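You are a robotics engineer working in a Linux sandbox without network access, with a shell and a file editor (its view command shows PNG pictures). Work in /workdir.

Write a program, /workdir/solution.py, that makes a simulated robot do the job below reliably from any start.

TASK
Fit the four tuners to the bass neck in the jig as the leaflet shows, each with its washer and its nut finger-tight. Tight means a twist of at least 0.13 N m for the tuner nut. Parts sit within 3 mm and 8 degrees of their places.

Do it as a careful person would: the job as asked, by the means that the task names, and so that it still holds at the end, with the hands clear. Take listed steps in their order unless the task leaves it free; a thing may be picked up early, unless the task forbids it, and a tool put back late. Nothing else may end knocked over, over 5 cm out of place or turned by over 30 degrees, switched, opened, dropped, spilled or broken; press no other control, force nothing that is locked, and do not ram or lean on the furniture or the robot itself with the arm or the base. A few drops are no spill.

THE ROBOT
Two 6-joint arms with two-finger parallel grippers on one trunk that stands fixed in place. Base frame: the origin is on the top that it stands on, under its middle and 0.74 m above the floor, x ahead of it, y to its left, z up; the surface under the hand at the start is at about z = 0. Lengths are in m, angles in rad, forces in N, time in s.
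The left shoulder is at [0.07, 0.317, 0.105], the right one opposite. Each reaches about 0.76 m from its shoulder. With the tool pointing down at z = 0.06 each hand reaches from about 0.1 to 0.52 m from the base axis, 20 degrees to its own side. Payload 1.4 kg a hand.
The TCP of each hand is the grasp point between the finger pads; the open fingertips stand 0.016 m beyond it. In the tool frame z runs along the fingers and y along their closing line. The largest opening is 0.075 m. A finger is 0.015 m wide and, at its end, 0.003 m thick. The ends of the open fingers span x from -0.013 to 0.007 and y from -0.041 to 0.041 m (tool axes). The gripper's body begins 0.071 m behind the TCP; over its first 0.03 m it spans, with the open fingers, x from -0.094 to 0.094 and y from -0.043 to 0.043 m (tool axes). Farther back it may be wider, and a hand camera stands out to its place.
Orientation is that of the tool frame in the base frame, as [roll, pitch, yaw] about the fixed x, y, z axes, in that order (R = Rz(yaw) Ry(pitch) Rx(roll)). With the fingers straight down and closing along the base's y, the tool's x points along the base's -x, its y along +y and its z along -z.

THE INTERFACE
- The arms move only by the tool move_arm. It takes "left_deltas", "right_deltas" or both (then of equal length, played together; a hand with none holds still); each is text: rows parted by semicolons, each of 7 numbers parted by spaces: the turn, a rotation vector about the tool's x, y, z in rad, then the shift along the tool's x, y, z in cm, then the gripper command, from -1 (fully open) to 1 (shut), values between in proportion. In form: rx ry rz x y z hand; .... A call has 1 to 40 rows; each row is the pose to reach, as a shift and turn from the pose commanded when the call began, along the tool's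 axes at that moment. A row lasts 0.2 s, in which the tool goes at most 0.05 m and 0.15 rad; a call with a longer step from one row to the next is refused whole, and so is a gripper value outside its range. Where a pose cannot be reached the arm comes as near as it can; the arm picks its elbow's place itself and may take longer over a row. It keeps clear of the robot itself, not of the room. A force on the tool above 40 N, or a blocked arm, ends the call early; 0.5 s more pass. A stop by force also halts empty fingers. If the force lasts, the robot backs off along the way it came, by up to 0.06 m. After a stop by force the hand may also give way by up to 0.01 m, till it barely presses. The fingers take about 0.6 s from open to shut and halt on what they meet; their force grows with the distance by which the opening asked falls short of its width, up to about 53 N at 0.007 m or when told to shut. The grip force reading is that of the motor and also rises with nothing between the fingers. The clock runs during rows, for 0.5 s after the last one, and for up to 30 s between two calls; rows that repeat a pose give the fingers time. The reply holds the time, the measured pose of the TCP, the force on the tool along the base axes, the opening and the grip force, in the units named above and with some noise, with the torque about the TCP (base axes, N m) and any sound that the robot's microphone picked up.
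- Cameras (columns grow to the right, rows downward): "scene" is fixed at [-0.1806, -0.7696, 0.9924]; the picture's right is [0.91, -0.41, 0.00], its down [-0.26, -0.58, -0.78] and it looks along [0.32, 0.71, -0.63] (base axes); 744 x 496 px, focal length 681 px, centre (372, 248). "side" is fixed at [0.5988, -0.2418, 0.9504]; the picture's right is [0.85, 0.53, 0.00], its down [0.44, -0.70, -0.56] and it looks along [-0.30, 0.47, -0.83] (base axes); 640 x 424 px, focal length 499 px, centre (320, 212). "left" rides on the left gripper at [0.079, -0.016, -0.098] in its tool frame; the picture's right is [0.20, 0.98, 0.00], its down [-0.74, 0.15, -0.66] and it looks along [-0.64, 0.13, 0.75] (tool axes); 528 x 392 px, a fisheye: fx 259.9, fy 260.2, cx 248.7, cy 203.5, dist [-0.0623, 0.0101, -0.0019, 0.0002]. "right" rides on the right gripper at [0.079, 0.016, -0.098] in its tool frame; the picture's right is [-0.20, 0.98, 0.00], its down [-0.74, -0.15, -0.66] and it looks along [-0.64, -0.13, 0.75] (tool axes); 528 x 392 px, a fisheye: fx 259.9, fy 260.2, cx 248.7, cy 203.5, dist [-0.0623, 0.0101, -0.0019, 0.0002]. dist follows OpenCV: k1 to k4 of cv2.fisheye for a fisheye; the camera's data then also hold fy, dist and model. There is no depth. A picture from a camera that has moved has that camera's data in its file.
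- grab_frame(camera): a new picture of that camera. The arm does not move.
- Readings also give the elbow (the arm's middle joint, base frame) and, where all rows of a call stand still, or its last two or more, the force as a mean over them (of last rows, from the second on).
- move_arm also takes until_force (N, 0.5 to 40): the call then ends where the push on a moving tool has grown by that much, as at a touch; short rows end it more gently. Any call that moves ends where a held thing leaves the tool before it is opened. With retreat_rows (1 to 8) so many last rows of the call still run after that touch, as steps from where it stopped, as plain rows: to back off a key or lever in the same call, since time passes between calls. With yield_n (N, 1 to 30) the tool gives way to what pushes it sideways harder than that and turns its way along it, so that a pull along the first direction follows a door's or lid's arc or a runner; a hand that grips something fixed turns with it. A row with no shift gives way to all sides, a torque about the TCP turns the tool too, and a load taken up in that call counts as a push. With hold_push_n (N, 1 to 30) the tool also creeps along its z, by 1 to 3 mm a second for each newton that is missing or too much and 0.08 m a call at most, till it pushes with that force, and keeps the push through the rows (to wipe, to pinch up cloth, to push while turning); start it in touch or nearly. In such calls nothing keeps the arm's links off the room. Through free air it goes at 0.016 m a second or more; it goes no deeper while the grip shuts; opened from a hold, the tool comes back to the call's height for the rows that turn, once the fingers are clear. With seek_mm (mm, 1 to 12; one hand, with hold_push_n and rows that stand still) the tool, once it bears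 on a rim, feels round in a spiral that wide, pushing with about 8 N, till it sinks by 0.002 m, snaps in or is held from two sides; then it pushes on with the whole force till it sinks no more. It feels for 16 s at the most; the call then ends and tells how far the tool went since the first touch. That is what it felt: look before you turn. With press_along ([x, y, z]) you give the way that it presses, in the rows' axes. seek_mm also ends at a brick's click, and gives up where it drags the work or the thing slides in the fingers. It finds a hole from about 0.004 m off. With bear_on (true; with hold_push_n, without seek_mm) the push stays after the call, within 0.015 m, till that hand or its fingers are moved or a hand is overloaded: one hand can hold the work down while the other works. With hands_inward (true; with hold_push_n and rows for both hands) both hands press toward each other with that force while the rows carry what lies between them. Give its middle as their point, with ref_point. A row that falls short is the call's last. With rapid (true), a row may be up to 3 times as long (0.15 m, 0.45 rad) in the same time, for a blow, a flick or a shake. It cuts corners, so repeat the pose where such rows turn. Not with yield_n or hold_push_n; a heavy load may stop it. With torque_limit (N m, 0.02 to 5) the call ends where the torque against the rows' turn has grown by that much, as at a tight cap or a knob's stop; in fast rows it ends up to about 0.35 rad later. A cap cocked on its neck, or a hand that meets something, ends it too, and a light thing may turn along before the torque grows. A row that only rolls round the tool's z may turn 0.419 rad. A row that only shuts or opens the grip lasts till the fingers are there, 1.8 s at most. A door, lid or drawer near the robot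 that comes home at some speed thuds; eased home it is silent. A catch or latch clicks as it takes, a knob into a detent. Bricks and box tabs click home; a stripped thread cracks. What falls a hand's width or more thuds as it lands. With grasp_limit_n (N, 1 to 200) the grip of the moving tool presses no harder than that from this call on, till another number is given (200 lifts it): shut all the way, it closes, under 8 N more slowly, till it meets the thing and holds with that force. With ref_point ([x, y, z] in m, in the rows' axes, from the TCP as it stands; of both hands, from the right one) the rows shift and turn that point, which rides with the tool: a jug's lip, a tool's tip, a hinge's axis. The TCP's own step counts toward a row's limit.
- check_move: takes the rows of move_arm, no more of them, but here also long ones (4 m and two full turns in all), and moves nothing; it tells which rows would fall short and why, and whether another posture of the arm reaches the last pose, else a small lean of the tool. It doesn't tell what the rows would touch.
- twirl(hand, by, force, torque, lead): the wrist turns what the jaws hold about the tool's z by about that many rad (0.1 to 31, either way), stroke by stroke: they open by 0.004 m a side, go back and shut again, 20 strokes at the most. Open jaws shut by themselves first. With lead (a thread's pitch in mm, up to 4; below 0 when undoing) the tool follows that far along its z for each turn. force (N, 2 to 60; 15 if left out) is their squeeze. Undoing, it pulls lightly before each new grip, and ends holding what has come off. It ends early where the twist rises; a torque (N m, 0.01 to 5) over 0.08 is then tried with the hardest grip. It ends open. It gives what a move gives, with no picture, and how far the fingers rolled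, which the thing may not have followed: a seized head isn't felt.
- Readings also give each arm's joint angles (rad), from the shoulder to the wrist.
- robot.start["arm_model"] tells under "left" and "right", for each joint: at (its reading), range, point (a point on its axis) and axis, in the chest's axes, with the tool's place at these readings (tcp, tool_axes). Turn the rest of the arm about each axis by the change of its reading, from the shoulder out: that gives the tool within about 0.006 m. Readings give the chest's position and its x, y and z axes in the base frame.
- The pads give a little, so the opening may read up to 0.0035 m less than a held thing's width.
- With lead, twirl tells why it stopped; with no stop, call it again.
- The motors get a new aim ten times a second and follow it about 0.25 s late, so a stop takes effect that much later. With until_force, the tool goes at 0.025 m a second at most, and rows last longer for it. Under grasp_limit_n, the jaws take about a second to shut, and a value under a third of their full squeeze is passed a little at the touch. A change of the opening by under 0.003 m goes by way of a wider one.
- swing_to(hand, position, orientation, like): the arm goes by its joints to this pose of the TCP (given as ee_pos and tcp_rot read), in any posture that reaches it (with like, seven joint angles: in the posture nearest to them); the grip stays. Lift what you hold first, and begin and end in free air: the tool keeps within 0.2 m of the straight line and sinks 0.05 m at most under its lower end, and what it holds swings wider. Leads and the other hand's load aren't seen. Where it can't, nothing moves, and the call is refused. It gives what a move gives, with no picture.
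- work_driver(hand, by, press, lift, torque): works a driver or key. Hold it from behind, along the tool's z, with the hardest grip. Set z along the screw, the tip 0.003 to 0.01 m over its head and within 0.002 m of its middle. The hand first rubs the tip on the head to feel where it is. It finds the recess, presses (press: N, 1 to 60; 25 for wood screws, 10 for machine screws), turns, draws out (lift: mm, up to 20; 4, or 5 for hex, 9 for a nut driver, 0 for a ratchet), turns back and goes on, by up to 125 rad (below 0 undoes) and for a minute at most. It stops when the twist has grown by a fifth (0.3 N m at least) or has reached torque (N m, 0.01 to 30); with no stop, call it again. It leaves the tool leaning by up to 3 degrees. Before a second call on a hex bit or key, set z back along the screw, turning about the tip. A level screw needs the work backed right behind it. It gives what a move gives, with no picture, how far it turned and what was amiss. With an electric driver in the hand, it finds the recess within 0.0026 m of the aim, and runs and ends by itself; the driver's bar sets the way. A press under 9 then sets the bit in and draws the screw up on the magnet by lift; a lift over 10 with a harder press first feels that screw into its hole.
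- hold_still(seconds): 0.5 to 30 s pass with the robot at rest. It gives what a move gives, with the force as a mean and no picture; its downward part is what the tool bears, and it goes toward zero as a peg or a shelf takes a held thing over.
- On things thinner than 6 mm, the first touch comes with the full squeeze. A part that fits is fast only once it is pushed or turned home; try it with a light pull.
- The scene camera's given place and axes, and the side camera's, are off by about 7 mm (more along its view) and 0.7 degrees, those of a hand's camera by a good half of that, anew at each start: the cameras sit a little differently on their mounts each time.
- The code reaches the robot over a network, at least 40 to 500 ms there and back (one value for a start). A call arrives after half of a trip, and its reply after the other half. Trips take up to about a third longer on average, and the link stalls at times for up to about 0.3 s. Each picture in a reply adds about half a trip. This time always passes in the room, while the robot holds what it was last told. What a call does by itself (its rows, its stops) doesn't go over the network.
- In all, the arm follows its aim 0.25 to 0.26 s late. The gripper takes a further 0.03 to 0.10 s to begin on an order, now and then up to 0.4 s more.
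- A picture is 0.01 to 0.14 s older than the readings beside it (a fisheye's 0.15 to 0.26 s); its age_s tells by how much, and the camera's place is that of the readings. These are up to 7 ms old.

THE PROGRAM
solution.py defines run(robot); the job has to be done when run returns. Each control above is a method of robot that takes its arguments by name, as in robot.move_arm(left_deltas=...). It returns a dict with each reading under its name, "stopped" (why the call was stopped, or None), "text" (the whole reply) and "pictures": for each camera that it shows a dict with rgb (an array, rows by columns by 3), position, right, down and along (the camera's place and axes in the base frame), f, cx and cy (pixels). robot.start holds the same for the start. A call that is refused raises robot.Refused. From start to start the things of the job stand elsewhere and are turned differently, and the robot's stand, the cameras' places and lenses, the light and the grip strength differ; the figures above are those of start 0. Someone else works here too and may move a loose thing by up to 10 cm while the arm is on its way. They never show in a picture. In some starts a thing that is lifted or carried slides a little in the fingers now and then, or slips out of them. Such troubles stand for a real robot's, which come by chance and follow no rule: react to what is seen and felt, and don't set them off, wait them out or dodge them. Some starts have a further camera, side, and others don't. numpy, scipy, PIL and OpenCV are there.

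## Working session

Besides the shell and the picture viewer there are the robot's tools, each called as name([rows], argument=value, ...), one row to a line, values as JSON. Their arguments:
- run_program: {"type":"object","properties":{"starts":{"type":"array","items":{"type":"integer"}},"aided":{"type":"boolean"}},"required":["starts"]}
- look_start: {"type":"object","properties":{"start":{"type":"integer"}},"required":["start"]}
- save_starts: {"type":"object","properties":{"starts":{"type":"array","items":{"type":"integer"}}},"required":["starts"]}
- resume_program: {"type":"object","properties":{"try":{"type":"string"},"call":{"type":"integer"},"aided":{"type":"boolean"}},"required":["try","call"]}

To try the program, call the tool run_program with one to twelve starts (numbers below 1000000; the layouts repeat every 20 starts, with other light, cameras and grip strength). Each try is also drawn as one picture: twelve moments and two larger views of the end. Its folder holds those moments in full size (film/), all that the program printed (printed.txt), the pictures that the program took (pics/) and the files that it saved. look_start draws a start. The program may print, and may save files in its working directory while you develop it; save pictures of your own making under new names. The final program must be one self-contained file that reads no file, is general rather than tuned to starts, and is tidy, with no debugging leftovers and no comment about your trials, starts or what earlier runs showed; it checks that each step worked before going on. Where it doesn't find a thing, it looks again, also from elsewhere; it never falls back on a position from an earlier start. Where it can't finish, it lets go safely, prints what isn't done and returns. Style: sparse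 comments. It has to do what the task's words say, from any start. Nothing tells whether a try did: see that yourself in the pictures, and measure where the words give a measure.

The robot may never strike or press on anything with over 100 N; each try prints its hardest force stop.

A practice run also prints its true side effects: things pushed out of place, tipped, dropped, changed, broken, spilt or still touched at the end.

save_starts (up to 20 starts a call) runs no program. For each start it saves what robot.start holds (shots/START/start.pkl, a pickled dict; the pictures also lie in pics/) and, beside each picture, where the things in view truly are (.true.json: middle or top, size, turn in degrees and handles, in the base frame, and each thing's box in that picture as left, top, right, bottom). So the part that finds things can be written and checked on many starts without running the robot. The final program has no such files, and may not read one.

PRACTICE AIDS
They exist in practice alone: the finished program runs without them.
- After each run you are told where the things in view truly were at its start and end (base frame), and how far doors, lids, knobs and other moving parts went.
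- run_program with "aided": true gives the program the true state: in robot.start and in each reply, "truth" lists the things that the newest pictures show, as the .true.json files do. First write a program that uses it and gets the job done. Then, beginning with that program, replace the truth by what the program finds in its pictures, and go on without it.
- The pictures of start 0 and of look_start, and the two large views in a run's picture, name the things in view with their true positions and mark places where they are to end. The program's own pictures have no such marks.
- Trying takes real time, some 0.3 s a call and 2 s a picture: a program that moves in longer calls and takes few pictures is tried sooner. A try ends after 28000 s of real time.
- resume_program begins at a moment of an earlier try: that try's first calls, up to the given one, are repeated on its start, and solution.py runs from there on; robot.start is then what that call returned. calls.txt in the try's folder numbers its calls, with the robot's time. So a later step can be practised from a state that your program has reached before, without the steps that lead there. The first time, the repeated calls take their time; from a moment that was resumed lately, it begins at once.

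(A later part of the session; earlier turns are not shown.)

```bash
cd /workdir && cat src/a_geo.py src/b_view.py
```

```text
"""Fits the four tuners to the bass neck in the jig, each with its washer and nut."""
import copy

import cv2
import numpy as np
from scipy.spatial.transform import Rotation

MM = 1e-3
DEG = np.pi / 180
UP = np.array([0, 0, 1.])


def log(*words): pass  # log
def mark(job, what): pass  # log
def mm(twist): return twist * np.repeat([1000, 57.3], 3)  # log


class Trouble(Exception):
    """A step that did not work out."""


# ---------------------------------------------------------------- geometry

def frame(p=(0, 0, 0), turn=(0, 0, 0)):
    T = np.eye(4)
    T[:3, :3] = cv2.Rodrigues(np.array(turn, float))[0]
    T[:3, 3] = p
    return T


def flat(x, y, z=0., yaw=0.):
    return frame((x, y, z), (0, 0, yaw))


def raised(T, dz):
    return flat(0, 0, dz) @ T


def inv(T):
    return np.linalg.inv(T)


def at(T, points):
    return np.asarray(points, float) @ T[:3, :3].T + T[:3, 3]


def nudged(T, twist):
    """T shifted, and turned about its own origin, along the base axes."""
    N = frame(turn=twist[3:]) @ T
    N[:3, 3] = T[:3, 3] + twist[:3]
    return N


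def gap(A, B):
    """The twist that nudges B onto A."""
    R = A[:3, :3] @ B[:3, :3].T
    return np.r_[A[:3, 3] - B[:3, 3], Rotation.from_matrix(R).as_rotvec()]


def yaw_of(T):
    return np.arctan2(T[1, 0], T[0, 0])


def tilt_of(T):
    return np.arccos(min(1., abs(T[2, 2])))


def wrap(a, period=2 * np.pi):
    return (a + period / 2) % period - period / 2


def norm(v):
    return np.linalg.norm(v, axis=-1)


def apart(A, B):
    return norm(A[:2, 3] - B[:2, 3])


def ring(r, n, z=0., phase=0.):
    a = phase + np.arange(n) * 2 * np.pi / n
    return np.c_[r * np.cos(a), r * np.sin(a), np.full(n, z)]


def box(x0, x1, y0, y1):
    return np.array([(x0, y0), (x1, y0), (x1, y1), (x0, y1)])


def prism(corners, z0, z1):
    return np.array([(x, y, z) for z in (z0, z1) for x, y in corners])


FLIP = np.diag([-1., 1, -1, 1])


def down(p, heading=0., pitch=0.):
    """Tool pose with the fingers down; the hand camera looks along the heading."""
    return flat(*p, heading) @ frame(turn=(0, -pitch, 0)) @ FLIP


# ---------------------------------------------------------------- arm model

UPPER, FORE, WRIST = .264, np.array([.245, 0, .06]), .074
TCP = np.array([.044, 0, .1663])
LOW = np.array([-2.583, -1.536, .45, -1.536, .035, -2.059])
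HIGH = np.array([3.019, 2.059, 3.054, 1.536, 3.107, 2.059])


def root(side):
    return np.array([.06, -.3 * side, .105])


def forward(side, q, stretch=(0, 0)):
    a, b = q[1], q[1] + q[2] - np.pi / 2
    T = flat(*root(side), side * q[0]) @ flat(.02, 0)
    T = T @ frame((UPPER + stretch[0]) * np.array([np.sin(a), 0, np.cos(a)]), (0, b, 0))
    T = T @ frame(FORE + [stretch[1], 0, 0], (0, q[3] - np.pi / 2, 0))
    T = T @ frame((0, 0, -WRIST), (side * (np.pi / 2 - q[4]), 0, 0))
    return T @ flat(0, 0, 0, -side * q[5]) @ FLIP @ frame(TCP)


def backward(side, T):
    w = at(T, -TCP) - root(side)
    yaw = np.arctan2(w[1], w[0])
    M = flat(0, 0, 0, -yaw) @ T @ FLIP
    pitch, lean, roll = np.arctan2(M[0, 2], M[2, 2]), -np.arcsin(M[1, 2]), np.arctan2(M[1, 0], M[1, 1])
    r, z = norm(w[:2]) - .02 + WRIST * np.sin(pitch), w[2] + WRIST * np.cos(pitch)
    fore = norm(FORE)
    bend = np.arccos(np.clip((r * r + z * z - UPPER ** 2 - fore ** 2) / (2 * UPPER * fore), -1, 1))
    q1 = np.arctan2(r, z) - np.arctan2(fore * np.sin(bend), UPPER + fore * np.cos(bend))
    q2 = bend + np.arctan2(FORE[2], FORE[0])
    return np.array([side * yaw, q1, q2, pitch + np.pi - q1 - q2, np.pi / 2 - side * lean, -side * roll])


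def room(q):
    """How far the joints are from their nearest stop."""
    return min((q - LOW).min(), (HIGH - q).min())


# What the readings leave out: camera mount, arm base, joint zeros, sag, backlash, link lengths, drift.
MOUNT, BASE, ZERO, SAG, LASH, STRETCH, DRIFT = (slice(a, b) for a, b in zip(
    (0, 6, 12, 18, 21, 22, 24), (6, 12, 18, 21, 22, 24, 30)))
SPREAD = np.r_[4, 2.5, 4, 5, 5, 5, 4, 4, 3, 14, 14, 10, 5, 8, 5, 50, 50, 60, 10, 12, 12, .6, 2.5, 2.5,
               1, .8, .8, .8, .8, .8] * MM


def true_tool(side, q, strain, error):
    a, b = q[1], q[1] + q[2] - np.pi / 2
    c = b + q[3] - np.pi / 2
    elbow, fore = UPPER * np.sin(a), FORE[0] * np.cos(b) + FORE[2] * np.sin(b)
    wrist = -WRIST * np.sin(c)
    hand = -TCP[2] * np.sin(c) - TCP[0] * np.cos(c) * np.cos(q[5])
    lash = np.array([3.4 * MM + error[LASH][0], 0, 0, 0, .8 * MM, .8 * MM])
    q = q + error[ZERO] + error[DRIFT] - lash * np.tanh(strain / .004) - .04 * strain
    q[1:4] += (.03 + error[SAG]) * [elbow + (fore + wrist) * 2 / 3, fore + wrist, wrist + hand]
    foot = frame(root(side))
    return nudged(foot, error[BASE]) @ inv(foot) @ forward(side, q, error[STRETCH])


def camera_mount(side):
    turn = (-.5152, -.6324, 1.6896) if side > 0 else (-.5998, -.4875, 1.3036)
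    return frame((.0786, .0163 * side, -.0978), turn)
# ---------------------------------------------------------------- pictures

TABLE, BRIGHT, DARK, METAL, PALE = range(5)
FINE = .5  # the weight of repeating edges, which count only once the fit is close
ALWAYS, NEAR, FAR, RIM = (-1, 1), (.12, 1), (-1, -.03), (-.09, .09)


def ramp(x, a, b):
    return np.clip((x - a) / (b - a), 0, 1)


def sample(image, uv):
    flatter = uv.astype(np.float32).reshape(len(uv), -1, 2)
    out = cv2.remap(image, flatter[..., 0], flatter[..., 1], cv2.INTER_LINEAR)
    return out.reshape(uv.shape[:-1] + image.shape[2:])


class View:
    """A picture with its camera; colours are taken relative to the table's green."""

    def __init__(self, picture):
        self.T = frame(picture['position'])
        self.T[:3, :3] = Rotation.from_matrix(np.c_[picture['right'], picture['down'], picture['along']]).as_matrix()
        self.focal = np.array([picture['f'], picture.get('fy', picture['f'])])
        self.centre = np.array([picture['cx'], picture['cy']])
        self.dist = picture.get('dist') if picture.get('model') == 'fisheye' else None
        rgb = cv2.GaussianBlur(picture['rgb'].astype(np.float32), (0, 0), .7)
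        log = np.log(rgb + 4)
        green = (log[..., 1] - log[..., 0] > .12) & (log[..., 1] - log[..., 2] > .05) & (rgb[..., 1] > 35)
        log -= np.median(log[green], 0) if green.sum() > 500 else np.log([105, 130, 100])
        self.light, self.red, self.blue = log.mean(2), log[..., 0] - log[..., 1], log[..., 2] - log[..., 1]
        self.table = ramp(self.red, .2, .08) * ramp(self.light, -1.5, -1.1)
        self.wood = ramp(self.blue, -.02, -.1) * ramp(self.red, .1, .25)
        self.metal = (ramp(self.red, .05, .22) * ramp(self.red, .62, .48) * ramp(self.blue, -.12, .04)
                      * ramp(self.light, -.9, -.5))
        self.brown = self.wood * ramp(self.red, .48, .56) * ramp(self.light, .1, -.1)
        self.pale = self.wood * ramp(self.red, .58, .5) * ramp(self.light, -.5, -.2)
        self.rose = ramp(self.red, .4, .5) * ramp(self.blue, -.14, -.06)
        self.layers = np.dstack([rgb, self.light]), np.dstack([self.red, self.metal, self.pale])
        self.clear = np.ones(self.light.shape, np.uint8)
        if self.dist is not None:
            self.clear = cv2.circle(0 * self.clear, tuple(map(int, self.centre)), int(1.03 * self.focal[0]), 1, -1)

    @property
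    def eye(self):
        return self.T[:3, 3]

    def project(self, points):
        X = (points - self.eye) @ self.T[:3, :3]
        if self.dist is None:
            return X[..., :2] / np.maximum(X[..., 2:], 1e-3) * self.focal + self.centre
        r = norm(X[..., :2]) + 1e-12
        t = np.minimum(np.arctan2(r, X[..., 2]), 1.6)
        scale = t * np.polyval([*self.dist[::-1], 1], t * t) / r
        return X[..., :2] * scale[..., None] * self.focal + self.centre

    def sees(self, points):
        return sample(self.clear, self.project(points)) > 0

    def hide(self, points, margin=2):
        """Marks the outline of a convex solid as being in the way."""
        pairs = (points[:, None] + points[None]).reshape(-1, 3) / 2
        hull = cv2.convexHull(self.project(pairs).round().astype(np.int32))
        cv2.fillConvexPoly(self.clear, hull, 0)
        cv2.polylines(self.clear, [hull], True, 0, 2 * margin + 1)

    def without(self, solids):
        view = copy.copy(self)
        view.clear = self.clear.copy()
        for solid in solids:
            if (self.eye[2] - solid[:, 2]).min() > .01:
                view.hide(solid)
        return view

    def edges(self, shape, T, reach, masked=True):
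        """Finds the shape's edges within `reach` pixels: points, normals, pixels (far off if none), weights."""
        X, along, out = at(T, shape[:, :3]), shape[:, 3:6] @ T[:3, :3].T, shape[:, 6:9] @ T[:3, :3].T
        ray = self.eye - X
        facing = (out * ray).sum(1) / norm(ray)
        uv = self.project(X)
        size = np.array(self.clear.shape[::-1])
        keep = ((facing >= shape[:, 10]) & (facing <= shape[:, 11]) & (norm(ray) < .42) & (ray[:, 2] > .3 * norm(ray))
                & (uv > 4).all(1) & (uv < size - 5).all(1))
        if masked:
            keep &= sample(self.clear, uv) > 0
        if not keep.any():
            return X[:0], uv[:0], uv[:0], facing[:0]
        X, uv, kind = X[keep], uv[keep], shape[keep, 9:10]
        tangent = self.project(X + along[keep] * 1e-4) - uv
        tangent /= norm(tangent)[:, None] + 1e-12
        normal = tangent[:, ::-1] * [1, -1]
        normal *= np.sign(((self.project(X + out[keep] * 1e-4) - uv) * normal).sum(1))[:, None]
        s = np.arange(-reach - 2.5, reach + 2.51, .5)
        line = uv[:, None] + s[:, None] * normal[:, None]
        profile = np.dstack([sum(sample(layer, line + k * tangent[:, None]) for k in (-.8, 0, .8)) / 3
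                             for layer in self.layers])
        step, s = profile[:, :-8] - profile[:, 8:], s[4:-4]
        likeness = np.clip(np.choose(kind.astype(int), [step[..., 4] / .25 * (profile[:, 8:, 4] < .12), step[..., 3] / .5,
                                                        -step[..., 3] / .5, step[..., 5] / .7, step[..., 6] / .7]), 0, 1)
        colour = step[..., :3] / (norm(step[..., :3])[..., None] + 1e-6)
        slope = np.maximum(((profile[:, 3:-5, :3] - profile[:, 5:-3, :3]) * colour).sum(2), 0)
        peak = (slope[:, 1:-1] >= slope[:, :-2]) & (slope[:, 1:-1] > slope[:, 2:])
        merit = peak * (likeness * np.sqrt(slope) * np.exp(-.8 * (s / reach) ** 2))[:, 1:-1]
        i, j = np.arange(len(X)), merit.argmax(1) + 1
        a, b, c = slope[i, j - 1], slope[i, j], slope[i, j + 1]
        hit = uv + (s[j] + np.clip((a - c) / np.minimum(a - 2 * b + c, -1e-6), -1, 1) / 4)[:, None] * normal
        found = (merit.max(1) > 0) & (b > 3) & (likeness[i, j] > .35) & (sample(self.clear, hit) >= masked)
        return X, normal, np.where(found[:, None], hit, uv + 99 * normal), shape[keep, 12] * (.5 + likeness[i, j] / 2)

    def misses(self, X, normal, hit):
        """Pixels by which points miss their edges, and how that changes as the points move."""
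        uv = self.project(X + np.r_[np.zeros((1, 3)), np.eye(3) * 1e-5][:, None])
        return ((uv[0] - hit) * normal).sum(1), ((uv[1:] - uv[0]) * normal).sum(2).T * 1e5

    def plan(self, layer, area, z, cell):
        """The layer as seen from above on the level z; rows run along x. Also where it is known."""
        x, y = np.meshgrid(np.arange(area[0], area[1], cell), np.arange(area[2], area[3], cell), indexing='ij')
        X = np.dstack([x, y, np.full_like(x, z)])
        uv = self.project(X)
        known = (sample(self.clear, uv) > 0) & (self.eye[2] - z > .4 * norm(X - self.eye))
        return sample(layer.astype(np.float32), uv), known


def levers(X, slope, T):
    return np.c_[slope, np.cross(X - T[:3, 3], slope)]


def trust(miss, weight, reach):
    scale = max(.15 * reach, .4)
    return .3 * weight * (abs(miss) < 50) / (scale ** 2 + miss ** 2)


def share(miss, weight):
    """The share of the edge points that agree, and how many there are."""
    return weight @ (abs(miss) < 1) / max(weight.sum(), 1), weight.sum()


def fit(views, shape, T, spread, reaches=(6, 4, 3, 2, 2)):
    """Moves a shape onto its edges. Returns its pose and the share of edge points that agree."""
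    start, prior = T, np.diag(1 / np.square(spread))
    for reach in reaches:
        A, b, good, seen = prior.copy(), prior @ gap(start, T), 0, 0
        for view in views:
            X, normal, hit, weight = view.edges(shape, T, reach)
            miss, slope = view.misses(X, normal, hit)
            J, w = levers(X, slope, T), trust(miss, weight, 1.5 * reach)
            A, b = A + J.T @ (J * w[:, None]), b - J.T @ (w * miss)
            good, seen = good + np.prod(share(miss, weight)), seen + weight.sum()
        T = nudged(T, np.linalg.solve(A, b))
    return T, good / max(seen, 8)


def best(fits):
    return max(fits, key=lambda pair: pair[1])


# ---------------------------------------------------------------- shapes (mm)
# One row an edge point: place, tangent, outward way, kind, the facings that show it, weight.

def edge(a, b, n, kind, facing=ALWAYS, out=None, weight=1., trim=.1):
    a, b = np.array(a, float), np.array(b, float)
    t = (b - a) / norm(b - a)
    s = trim + (1 - 2 * trim) * (np.arange(n) + .5) / n
    rest = np.r_[t, (t[1], -t[0], 0) if out is None else out, kind, facing, weight]
    return np.c_[(a + s[:, None] * (b - a)) * MM, np.tile(rest, (n, 1))]


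def outline(corners, z, counts, kind, facing=ALWAYS, **more):
    ends = zip(corners, np.roll(corners, -1, 0), np.broadcast_to(counts, len(corners)))
    return np.vstack([edge([*a, z], [*b, z], n, kind, facing, **more) for a, b, n in ends if n])


def circle(x, y, z, r, n, kind, facing=ALWAYS, weight=1., inward=False):
    out = ring(1, n)
    return np.c_[(r * out + [x, y, z]) * MM, ring(1, n, 0, np.pi / 2), -out if inward else out,
                 np.tile(np.r_[kind, facing, weight], (n, 1))]


def finger_shape(width):
    w, rows = width / 2 / MM, []
    for s in (-1, 1):
        rows += [edge([6.5, s * (w + 3.25), 13], [6.4, s * (w + 6.1), -3], 10, DARK, out=[0, s, 0], trim=0),
                 edge([6.6, s * (w + 6.8), -10], [6.6, s * (w + 15.05), -30], 10, DARK, out=[0, s, 0], trim=0),
                 edge([-7, s * (w - .25), 13], [-37.5, s * (w + 1.5), -20], 14, DARK, out=[0, -s, 0], trim=0),
                 edge([6.05, s * (w + 1.2), 16], [6.05, s * (w + 1.8), 16], 3, DARK, out=[.7, 0, .7], weight=2)]
    return np.vstack(rows)


def hand_solids(width):
    w = width / 2 / MM
    tip = np.r_[prism(box(-4, 6.5, w, w + 3), 16, 16), prism(box(-26, 6.5, w, w + 6.5), -8, -8)]
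    shank = np.r_[tip[8:], prism(box(-68, 7, w, w + 27), -71, -54)]
    return [s * [MM, k * MM, MM] for s in (tip, shank) for k in (-1, 1)] + [prism(box(-94, 25, -60, 60), -90, -71) * MM]


# The jig and the neck share their origin: the middle between the four posts, y toward the heel.
JIG_TOP, POCKET_FLOOR, HEAD_TOP, WASHER_SEAT = .016, .012, .014, .015
JIG_HEAD, JIG_BAR, CRADLE = box(-48.6, 48.6, -73.7, 74.9), box(-20.3, 20.3, 74.9, 405), box(-42, 42, 403, 457)
HEAD = np.array([(-44, -61), (-38, -68), (-13, -75), (39, -52), (44.2, -43), (42.6, 59), (24.4, 82), (-24.4, 82),
                 (-42.3, 53)])
BOARD = box(-38.2, 38.2, -80.7, 80.7)
HOLES = [(s * 24.3, v + s * 11.1) for v in (-29.3, 29.3) for s in (1, -1)]
PEGS = [(-19.1, v) for v in (-60, -20, 20, 60)]


def jig_shape(bare):
    rows = [outline(JIG_HEAD, 16, (14, 22, 0, 22), TABLE, FAR, trim=.04),
            outline(JIG_HEAD, 0, (14, 22, 0, 22), TABLE, NEAR, trim=.04, weight=.3)]
    for s in (-1, 1):
        for z, bar, facing, weight in ((16, 9.2, FAR, 1), (0, 0, NEAR, .3)):
            rows.append(edge([s * 24, 74.9, z], [s * 48.6, 74.9, z], 3, TABLE, facing, [0, 1, 0], weight))
            if bare:
                rows.append(edge([s * 20.3, 85, bar], [s * 20.3, 385, bar], 40, TABLE, facing, [s, 0, 0], weight, 0))
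        for v in (-29.35, 29.35) if bare else ():
            arrow = [(s * 38.6, v - s * 6.6), (s * 47.6, v), (s * 38.6, v + s * 6.6)]
            rows.append(outline(arrow, 16, (4, 4, 5), BRIGHT, trim=.15))
    return np.vstack(rows)


def neck_shape(holes):
    rows = [circle(x, y, 14, 7.5, 12, PALE, inward=True) for x, y in HOLES if holes]
    rows.append(outline(HEAD, 14, (0, 5, 10, 0, 16, 5, 0, 6, 16), PALE, FAR, trim=.12))
    rows.append(edge([-22, 458, 28.3], [22, 458, 28.3], 6, TABLE, FAR, [0, 1, 0]))
    frets = 102.2 + 539.7 * (1 - 2 ** (-np.arange(20) / 12))
    for s in (-1, 1):
        rows.append(edge([s * 20.4, 102.2, 28.3], [s * 27.6, 458, 28.3], 45, TABLE, FAR, [s, 0, 0], trim=.02))
        rows += [edge([-20, v + s * 1.5, 28.8], [20, v + s * 1.5, 28.8], 4, BRIGHT, out=[0, s, 0], weight=FINE)
                 for v in frets[1:19]]
    rows += [circle(0, frets[k - 1:k + 1].mean(), 28.3, 2.75, 8, BRIGHT) for k in (3, 5, 7, 9, 15, 17)]
    return np.vstack(rows)


def board_shape():
    return np.r_[outline(BOARD, 7.7, (10, 20, 10, 20), TABLE, FAR, trim=.04),
                 outline(BOARD, 0, (10, 20, 10, 20), TABLE, NEAR, trim=.04, weight=.3)]


# Colour patches by which the large things are first found: layer, corners, weight.
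LOOKS = {
    'jig': [('brown', JIG_HEAD, 1.5), ('brown', box(-18, 18, 75, 400), 1),
            ('table', box(-68, -52, -90, 90), 1), ('table', box(52, 68, -90, 90), 1),
            ('table', box(-50, 50, -93, -77), 2), ('table', box(-45, -24, 80, 390), .5),
            ('table', box(24, 45, 80, 390), .5)],
    'neck': [('pale', [(-15, -68), (15, -68), (42, -45), (42, 58), (20, 95), (-20, 95), (-42, 58), (-42, -45)], 1),
             ('rose', [(-19, 105), (19, 105), (26, 456), (-26, 456)], 1),
             ('table', box(-65, -48, -80, 70), .7), ('table', box(-30, 30, -92, -74), 1.5),
             ('table', box(-50, -33, 95, 470), .5), ('table', box(-30, 30, 464, 484), 1.5)],
    'board': [('pale', box(-5, 37, -79, 79), 1), ('pale', box(-37, -5, -79, 79), .3),
              ('table', box(-54, -41, -90, 90), 1), ('table', box(41, 54, -90, 90), 1),
              ('table', box(-40, 40, -97, -84), 2), ('table', box(-40, 40, 84, 97), 2)]}
AREA = (.04, .64, -.42, .72)


def search(views, name, z, cell=.004):
    """The best place for a large thing's colour patches, and how well they fit there (1 at best)."""
    maps = {}
    for layer in {patch[0] for patch in LOOKS[name]}:
        plans = [view.plan(getattr(view, layer), AREA, z, cell) for view in views]
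        maps[layer] = sum((2 * seen - 1) * known for seen, known in plans) / np.maximum(sum(k for _, k in plans), 1)
    found = []
    for yaw in np.arange(-30, 31, 2) * DEG:
        patches = [(layer, at(flat(0, 0, 0, yaw), prism(corners, 0, 0))[:, 1::-1] * MM / cell, weight)
                   for layer, corners, weight in LOOKS[name]]
        corners = np.vstack([patch[1] for patch in patches])
        low, high = np.floor(corners.min(0)).astype(int), np.ceil(corners.max(0)).astype(int)
        kernels = {layer: np.zeros((high - low + 1)[::-1], np.float32) for layer in maps}
        for layer, corners, weight in patches:
            cv2.fillConvexPoly(kernels[layer], cv2.convexHull((corners - low).round().astype(np.int32)), weight)
        score = sum(cv2.filter2D(maps[layer].astype(np.float32), -1, kernels[layer], anchor=tuple(map(int, -low)),
                                 borderType=cv2.BORDER_CONSTANT) for layer in maps)
        score /= sum(kernel.sum() for kernel in kernels.values())
        i, j = np.unravel_index(score.argmax(), score.shape)
        found.append((flat(AREA[0] + i * cell, AREA[2] + j * cell, 0, yaw), score[i, j]))
    return best(found)
```

```bash
cd /workdir && cat src/b_wparts.py src/c_estimate.py src/d_arm.py
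```

```text
# ---------------------------------------------------------------- the small parts (mm)
# A part's origin is the middle of its underside; a tuner's is under its post, with x along the key.

def upward(corners, z, hole=0., cell=3.5):
    """Points spread over a level face: place, normal, area."""
    corners = np.array(corners, np.float32)
    grid = np.mgrid[-60:60:cell, -60:60:cell].reshape(2, -1).T
    return np.array([(x * MM, y * MM, z * MM, 0, 0, 1, cell ** 2) for x, y in grid
                     if cv2.pointPolygonTest(corners, (x, y), True) > .8 and np.hypot(x, y) > hole])


def band(r, n, z, normal, area, phase=0.):
    return np.c_[ring(r, n, z, phase) * MM, np.broadcast_to(normal, (n, 3)), np.full(n, area / n)]


def polygon(r, n):
    return ring(r, n)[:, :2]


class Tuner:
    name, width, height, grip, leeway, weight = 'tuner', .0135, .054, .021, .003, .9
    turns, slides = np.arange(0, 360, 10) * DEG, (0, .005, .01, .015, .02)
    housing = box(-12.2, 12.2, -16.8, 12.5)
    paddle = np.array([(32, -17.1), (44.3, -25), (53.1, -19), (53.1, -3), (44.3, 3), (32, -4.9)])
    solids = [prism(housing, 0, 11), prism(np.r_[paddle[1:5], [(12, -8.4), (12, -13.6)]], 2, 9.5),
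              prism(polygon(7.3, 8), 11, 54)]
    shape = np.r_[outline(housing, 10.5, 9, METAL, (-1, .05)),
                  outline(box(-11.8, 11.8, -16.4, 12.1), 10.5, 9, METAL, (.25, 1), weight=.4),
                  outline(paddle, 9.3, (5, 4, 5, 4, 5, 0), METAL, (-1, .05), trim=.15),
                  outline(paddle, 9.3, (5, 4, 5, 4, 5, 0), METAL, (.25, 1), trim=.15, weight=.4),
                  circle(0, 0, 53.4, 4.7, 12, METAL, (-1, 0))]
    faces = np.r_[upward(housing, 10.5, 8), upward(paddle, 9.3), upward(box(13, 32, -13.6, -8.4), 8)]
    gleam, guesses = 200, [[flat(0, 0, 0, yaw) @ flat(-.0425, .011) for yaw in np.arange(0, 360, 7.5) * DEG]]


class Washer:
    name, width, height, grip, leeway, weight = 'washer', .025, .002, -.003, .0016, 0
    turns, slides = np.arange(0, 360, 10) * DEG, (0, .002)
    solids = [prism(polygon(12.8, 12), 0, 2)]
    shape = np.r_[circle(0, 0, 2, 12.5, 28, METAL), circle(0, 0, 2, 7.7, 16, METAL, NEAR, .5, True)]
    faces = np.r_[band(9, 12, 2, (0, 0, 1), 135), band(11.3, 12, 2, (0, 0, 1), 165, .26)]
    gleam, guesses = 90, [[np.eye(4)]]


class Nut:
    name, width, height, grip, leeway, weight = 'nut', .019, .007, .0012, .0016, .1
    turns, slides = np.arange(0, 360, 60) * DEG, (0, .003)
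    solids = [prism(polygon(11, 6), 0, 7)]
    shape = np.r_[outline(polygon(10.9, 6), 7, 5, METAL, trim=.12), circle(0, 0, 7, 7.1, 18, METAL, inward=True)]
    faces = np.vstack([band(r, 6, z, (0, 0, z / 3.5 - 1), 40, phase * DEG)
                       for z in (0, 7) for r, phase in ((9.3, 0), (8.3, 15), (8.3, 30), (8.3, 45))]
                      + [band(9.9, 6, z, ring(1, 6, 0, 30 * DEG), 115, phase * DEG)
                         for z in (2, 5) for phase in (15, 45)])
    gleam, guesses = 40, [[flat(0, 0, 0, yaw) for yaw in np.arange(0, 60, 10) * DEG]] + [
        [flat(0, 0, .009, way * DEG) @ frame(turn=(0, tilt * DEG, 0)) @ flat(0, 0, -.0035, spin * DEG)
         for way in range(0, 360, 20) for spin in (0, 30)] for tilt in (30, 45, 60, 90)]


LYING, LEANING = (.003, .003, 1e-5, 1e-5, 1e-5, .1), (.002, .002, .001, .15, .15, .15)


class Part:
    def __init__(self, kind, T):
        self.kind, self.T, self.post, self.views = kind, T, None, []

    def solids(self):
        return [at(self.T, solid * MM) for solid in self.kind.solids]

    @property
    def middle(self):
        return at(self.T, (0, 0, self.kind.height / 2))

    @property
    def leans(self):
        return self.kind is Nut and tilt_of(self.T) > .15


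def shine(views, kind, poses):
    """For each pose, the bright metal (mm2) that it explains less what it wrongly expects, and all it expects."""
    X = kind.faces[:, :3] @ poses[:, :3, :3].transpose(0, 2, 1) + poses[:, None, :3, 3]
    normal = kind.faces[:, 3:6] @ poses[:, :3, :3].transpose(0, 2, 1)
    gain = total = 0
    for view in views:
        ray = view.eye - poses[0, :3, 3]
        facing = normal @ ray / norm(ray)
        mirrors_sky = 2 * facing * normal[..., 2] - ray[2] / norm(ray) > 0
        uv = view.project(X)
        area = kind.faces[:, 6] * np.maximum(facing, 0) * mirrors_sky * sample(view.clear, uv)
        gain, total = gain + (area * (2 * sample(view.metal, uv) - 1)).sum(1), total + area.sum(1)
    return gain / len(views), total / len(views)


def nearest(views, p, count):
    views = [view for view in views if norm(view.eye - p) < .4 and view.eye[2] - p[2] > .55 * norm(view.eye - p)
             and view.sees(p + ring(.012, 8)).mean() > .8]
    return sorted(views, key=lambda view: norm(view.eye - p) ** 2 / (view.eye[2] - p[2]))[:count]


def glints(views, cell=.002):
    """Places where a patch of bright metal stands alone, the clearest first."""
    total = count = 0
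    for view in views:
        metal, known = (layer.astype(np.float32) for layer in view.plan(view.metal, AREA, .011, cell))
        inner, outer = (cv2.GaussianBlur(metal * known, (0, 0), r / cell) for r in (.007, .016))
        total, count = total + (inner - outer) * known, count + known
    mean = (total / np.maximum(count, 1)).astype(np.float32)
    i, j = np.nonzero((mean > .07) & (mean == cv2.dilate(mean, np.ones((9, 9)))))
    return np.c_[AREA[0] + i * cell, AREA[2] + j * cell, 0 * i + .011][np.argsort(-mean[i, j])]


def agrees(views, part, spread, reaches=(4, 3, 2, 2)):
    """Moves a part onto its edges. Returns the pose and how well edges and bright faces bear it out."""
    if part.kind is Tuner:
        views = [view.without([at(part.T, prism(polygon(6, 8), 11, 46) * MM)]) for view in views]
    T, agreement = fit(views, part.kind.shape, part.T, spread, reaches)
    gain, total = shine(views, part.kind, T[None])
    return T, agreement * (gain[0] > .3 * total[0] > 0)


def recognise(views, spot, kind, z, leaning=False):
    """The part of this kind that best explains a glint, lying on the level z; None if none does."""
    merit, found = 0, None
    for guesses in kind.guesses[:None if leaning else 1]:
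        poses = flat(*spot[:2], z) @ np.array(guesses)
        for step, reach in ((.003, .009), (.001, .002)):
            shifts = np.mgrid[-reach:reach + 1e-6:step, -reach:reach + 1e-6:step].reshape(2, -1).T
            poses = np.repeat(poses, len(shifts), 0)
            poses[:, :2, 3] += np.tile(shifts, (len(poses) // len(shifts), 1))
            gain = shine(views, kind, poses)[0]
            poses = poses[np.argsort(-gain)[:12]]
        if gain.max() > kind.gleam:
            part = Part(kind, poses[0])
            part.T, agreement = agrees(views, part, LEANING if part.leans else LYING)
            part.merit = gain.max() * (.2 + agreement)
            part.views = views if part.leans else []
            if agreement > (.15 if part.leans else .5) and part.merit > merit:
                merit, found = part.merit, part
    return found
# ---------------------------------------------------------------- where hands and large things truly are

class Landmark:
    def __init__(self, slots):
        self.slots, self.origin, self.shape = slots, None, None


class Estimate:
    """Kalman filter over both arms' errors and the poses of the neck and the peg board.

    The jig stays where it was first seen; the robot's stand takes up that first error.
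    """

    def __init__(self):
        self.x = np.zeros(78)
        self.cov = np.diag(np.r_[SPREAD, SPREAD, np.full(18, MM)] ** 2)
        stand = np.zeros((78, 3))
        for first, side in ((6, 1), (36, -1)):
            stand[[first, first + 1, first + 5]] = [[.012, 0, .01 * side], [0, .012, .006], [0, 0, .03]]
        self.cov += stand @ stand.T
        self.random = np.random.default_rng(0)
        self.marks = {name: Landmark(slice(60 + 6 * i, 66 + 6 * i)) for i, name in enumerate(('jig', 'neck', 'board'))}

    def pose(self, name):
        mark = self.marks[name]
        return nudged(mark.origin, self.x[mark.slots])

    def place(self, name, T, shape, spread=(.006, .006, 1e-5, 1e-5, 1e-5, .04)):
        mark = self.marks[name]
        mark.origin, mark.shape = T, shape
        self.x[mark.slots] = self.cov[mark.slots] = self.cov[:, mark.slots] = 0
        self.cov[mark.slots, mark.slots] = np.diag(np.square(spread))

    def moved(self, arm, travel):
        keep = np.exp(-travel / .05)
        i = np.arange(78)[arm.slots][DRIFT]
        self.x[i] *= keep
        self.cov[i] *= keep[:, None]
        self.cov[:, i] *= keep
        self.cov[i, i] += (1 - keep ** 2) * SPREAD[DRIFT] ** 2

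    def update(self, arm, view, fingers=False, seed=None):
        """Fits the camera to the edges in view and returns the names of the things that agreed with it.

        `seed` is where the jig seems to be, if that is far from where it is.
        """
        before, info = self.x.copy(), np.linalg.inv(self.cov)
        frames = arm.frames(before[arm.slots])
        nearby = [arm.frames(before[arm.slots] + step) for step in np.eye(30) * 1e-6]
        d_tool, d_camera = (np.array([gap(near[k], frames[k]) for near in nearby]).T * 1e6 for k in (0, 1))
        shapes = {name: mark.shape for name, mark in self.marks.items() if mark.shape is not None}
        if fingers:
            shapes = {'fingers': finger_shape(arm.width)}

        def compare(name, reach, pairs=None):
            tool, view.T = arm.frames(self.x[arm.slots])
            T, shape = tool if fingers else self.pose(name), shapes[name]
            X, normal, hit, weight = pairs or view.edges(shape[(shape[:, 12] != FINE) | (reach < 4)], T, reach, not fingers)
            miss, slope = view.misses(X, normal, hit)
            J = np.zeros((len(X), 78))
            J[:, arm.slots] = -levers(X, slope, view.T) @ d_camera
            if fingers:
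                J[:, arm.slots] += levers(X, slope, T) @ d_tool
            else:
                J[:, self.marks[name].slots] = levers(X, slope, T)
            return miss, J, weight

        def descend(start, reaches):
            self.x = start.copy()
            for turn in range(12):
                A, b, agreement = info.copy(), info @ (before - self.x), {}
                for name, reach in reaches.items():
                    reach = max(2.5, reach * .8 ** turn)
                    miss, J, weight = compare(name, reach)
                    w = trust(miss, weight, reach)
                    A, b, agreement[name] = A + J.T @ (J * w[:, None]), b - J.T @ (w * miss), share(miss, weight)
                self.x += np.linalg.solve(A, b)
                if max(reaches.values()) * .8 ** turn < 1.6:
                    break
            worst, support = min(agreement, key=agreement.get), sum(map(np.prod, agreement.values()))
            if agreement[worst][0] > .5:
                enough = fingers or support > 6 * max(reaches.values()) - 12
                return (support, self.x, A, set(reaches)) if enough else nothing
            rest = {name: reach for name, reach in reaches.items() if name != worst}
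            return descend(start, rest) if rest else nothing

        result = nothing = (0, before, info, set())
        reaches, view.T, start = {}, frames[1], before
        if seed is not None:
            corners = np.repeat(prism(JIG_HEAD, 0, 16) * MM, 2, 0)
            pairs = at(self.pose('jig'), corners), np.tile(np.eye(2), (8, 1)), view.project(at(seed, corners)), None
            miss, J, _ = compare('jig', 0, pairs)
            self.x = start = before - np.linalg.solve(info + J.T @ J / 9, J.T @ miss / 9)
        for name in shapes:
            J = compare(name, 2)[1]
            if len(J) > 8:
                reaches[name] = np.clip(3.5 * np.sqrt(np.median(((J @ self.cov) * J).sum(1))), 3, 18 if fingers else 12)
        for attempt in range(12 if reaches else 0):
            offset = 2 * self.random.multivariate_normal(np.zeros(78), self.cov, method='cholesky') if attempt else 0
            result = max(result, descend(start + offset, reaches), key=lambda result: result[0])
            if len(result[3]) == len(reaches) or (result[3] and max(reaches.values()) < 4):
                break
        self.x, self.cov = result[1], np.linalg.inv(result[2])
        view.T = arm.frames(self.x[arm.slots])[1]
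        view.missed = set(reaches) - result[3]
        return result[3]
# ---------------------------------------------------------------- moving an arm

FRICTION = np.array([5, 10, 8, 6, 5, 6.5]) * MM
STIFFNESS = np.array([80, 80, 80, 30, 30, 30.])
DROOP = np.array([0, 2, 1.5, 0, 0, 0]) * MM
SHAKE = np.array([5, 10, -10, 9, 3, 8]) * MM
OPEN, SPARE, TIP = .075, .012, np.array([0, 0, .016])


class Stopped(Trouble):
    """The robot ended a move early."""


def paced(side, way, pace):
    """Rows of joint aims along the waypoints, easing in and out."""
    dense = np.vstack([np.linspace(a, b, 8, endpoint=False) for a, b in zip(way, way[1:])] + [way[-1]])
    poses = [forward(side, q) for q in dense]
    steps = np.array([gap(B, A) for A, B in zip(poses, poses[1:])])
    clock = np.r_[0, np.cumsum(np.maximum(norm(steps[:, :3]) / .04, norm(steps[:, 3:]) / .13) + 1e-9)] / pace
    n = int(clock[-1]) + 3
    speed = np.minimum(np.minimum(np.arange(1, n + 1), np.arange(n, 0, -1)), 2.5)
    times = np.cumsum(speed) / speed.sum() * clock[-1]
    return list(np.array([np.interp(times, clock, joint) for joint in dense.T]).T)


class Arm:
    def __init__(self, job, name):
        self.job, self.name = job, name
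        self.side = 1 if name == 'right' else -1
        self.slots = slice(0, 30) if name == 'right' else slice(30, 60)
        self.q = None
        self.note(job.robot.start)
        self.aim, self.opening, self.home = self.q.copy(), OPEN, self.reading[:3, 3] - root(self.side)
        self.offsets = []
        self.carry(None)

    def carry(self, part, hold=None):
        self.part, self.hold, self.droop = part, hold, DROOP

    def note(self, reply):
        self.reading = frame(reply[self.name + '_ee_pos'],
                             Rotation.from_euler('xyz', reply[self.name + '_tcp_rot']).as_rotvec())
        q, self.q = self.q, backward(self.side, self.reading)
        if q is not None:
            self.job.estimate.moved(self, np.maximum(abs(self.q - q) - .002, 0))
        self.width = reply[self.name + '_width']
        self.force = np.array(reply.get(self.name + '_mean force', reply[self.name + '_force']))

    def frames(self, error):
        tool = true_tool(self.side, self.q, self.aim - self.q, error)
        return tool, tool @ frame(error[:3], error[3:6]) @ camera_mount(self.side)

    @property
    def tool(self):
        return self.frames(self.job.estimate.x[self.slots])[0]

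    @property
    def foot(self):
        return root(self.side) + self.job.estimate.x[self.slots][BASE][:3]

    def reach(self, points):
        return norm((points - self.foot)[..., :2])

    def joints(self, T):
        """The joint readings at which the tool truly stands at T."""
        aim = T
        for _ in range(3):
            true = true_tool(self.side, backward(self.side, aim), np.zeros(6), self.job.estimate.x[self.slots])
            aim = nudged(aim, gap(T, true))
        return backward(self.side, aim)

    def leaned(self, T, margin=.05):
        """T, leaned outward as far as the wrist needs."""
        out = T[:3, 3] - self.foot
        axis = np.array([out[1], -out[0], 0]) / norm(out[:2])
        for lean in np.arange(0, 1, .04):
            leaning = nudged(T, np.r_[0, 0, 0, axis * lean])
            if room(self.joints(leaning)) > margin:
                return leaning
        raise Trouble('a place is out of reach')

    def outward(self, p):
        return np.arctan2(*(p - self.foot)[1::-1])

    def aim_for(self, q, push=0):
        """The aim at which the joints rest at q while the tool bears its load and pushes with this force."""
        T, force = forward(self.side, q), push + UP * (self.part.kind.weight if self.part else 0)
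        rates = np.array([forward(self.side, q + step)[:3, 3] - T[:3, 3] for step in np.eye(6) * 1e-6]) * 1e6
        return q - self.droop + rates @ force / STIFFNESS

    def play(self, path, **options):
        for first in range(0, len(path), 40):
            rows, base = path[first:first + 40], inv(forward(self.side, self.aim))
            steps = [gap(base @ forward(self.side, q), np.eye(4)) for q in rows]
            text = ';'.join(' '.join(f'{x:.5f}' for x in (*s[3:], *100 * s[:3], 1 - 2 * self.opening / OPEN))
                            for s in steps)
            reply = self.job.call('move_arm', **{self.name + '_deltas': text}, **options)
            self.aim = rows[-1]
            if reply['stopped'] or 'out of reach' in reply['text']:
                self.aim = self.q.copy()
                log(reply['text'])
                raise Stopped(f"the {self.name} arm stopped: {reply['stopped'] or 'out of reach'}")
        return reply

    def anchor(self):
        """Makes the robot's aim known again, after a call that has moved it."""
        T = forward(self.side, self.aim)
        self.job.call('swing_to', hand=self.name, position=T[:3, 3].tolist(),
                      orientation=Rotation.from_matrix(T[:3, :3]).as_euler('xyz').tolist())

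    def grip(self, opening):
        self.opening = opening
        self.play([self.aim])

    def follow(self, *legs, pace=1., push=0):
        """Goes through the poses of each leg; the aims lead the joints by their friction."""
        q, path = self.q, [self.aim]
        for poses in legs:
            way = [q] + [self.joints(T) for T in poses]
            if abs(way[-1] - q).max() > .002 or np.any(push):
                lead = FRICTION * np.tanh((way[-1] - way[-2]) / .004)
                path += paced(self.side, path[-1:] + [self.aim_for(q, push) + lead for q in way[1:]], pace)
            q = way[-1]
        self.play(path[1:] + path[-1:])

    def straight(self, T, start=None):
        start = self.tool if start is None else start
        twist = gap(T, start)
        n = int(max(norm(twist[:3]) / .015, norm(twist[3:]) / .05)) + 1
        return [nudged(start, twist * (i + 1) / n) for i in range(n)]

    def line(self, T, pace=.4, push=0):
        self.follow(self.straight(T), pace=pace, push=push)

    def miss(self, T, point=TIP):
        return at(self.tool, point) - at(T, point)

    def shake(self, aim, size=1., rows=12):
        """A fading tremble about an aim, which frees the joints from their friction."""
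        tremble = [aim + SHAKE * size * s * (-1) ** i for i, s in enumerate(np.linspace(2, .3, rows))]
        self.play(paced(self.side, [self.aim, aim], .4)[1:-1] + tremble + [aim] * 2)

    def settle(self, T, within=.001, point=TIP, tries=3):
        for _ in range(tries):
            goal = self.joints(T)
            self.shake(self.aim_for(goal))
            self.droop = self.droop + .4 * np.clip(self.q - goal, -.01, .01)
            log(' settle', self.miss(T, point) / MM, self.droop / MM)
            if norm(self.miss(T, point) * [1, 1, .6]) < within:
                break

    def take(self, picture):
        view = View(picture)
        seen = view.T @ inv(camera_mount(self.side))
        self.offsets.append(self.reading[:3, 3] - seen[:3, 3])
        self.q = backward(self.side, frame(np.median(self.offsets, 0)) @ seen)
        view.T = self.frames(self.job.estimate.x[self.slots])[1]
        return view

    def solids(self):
        return [at(self.tool, solid) for solid in hand_solids(self.width)]
```

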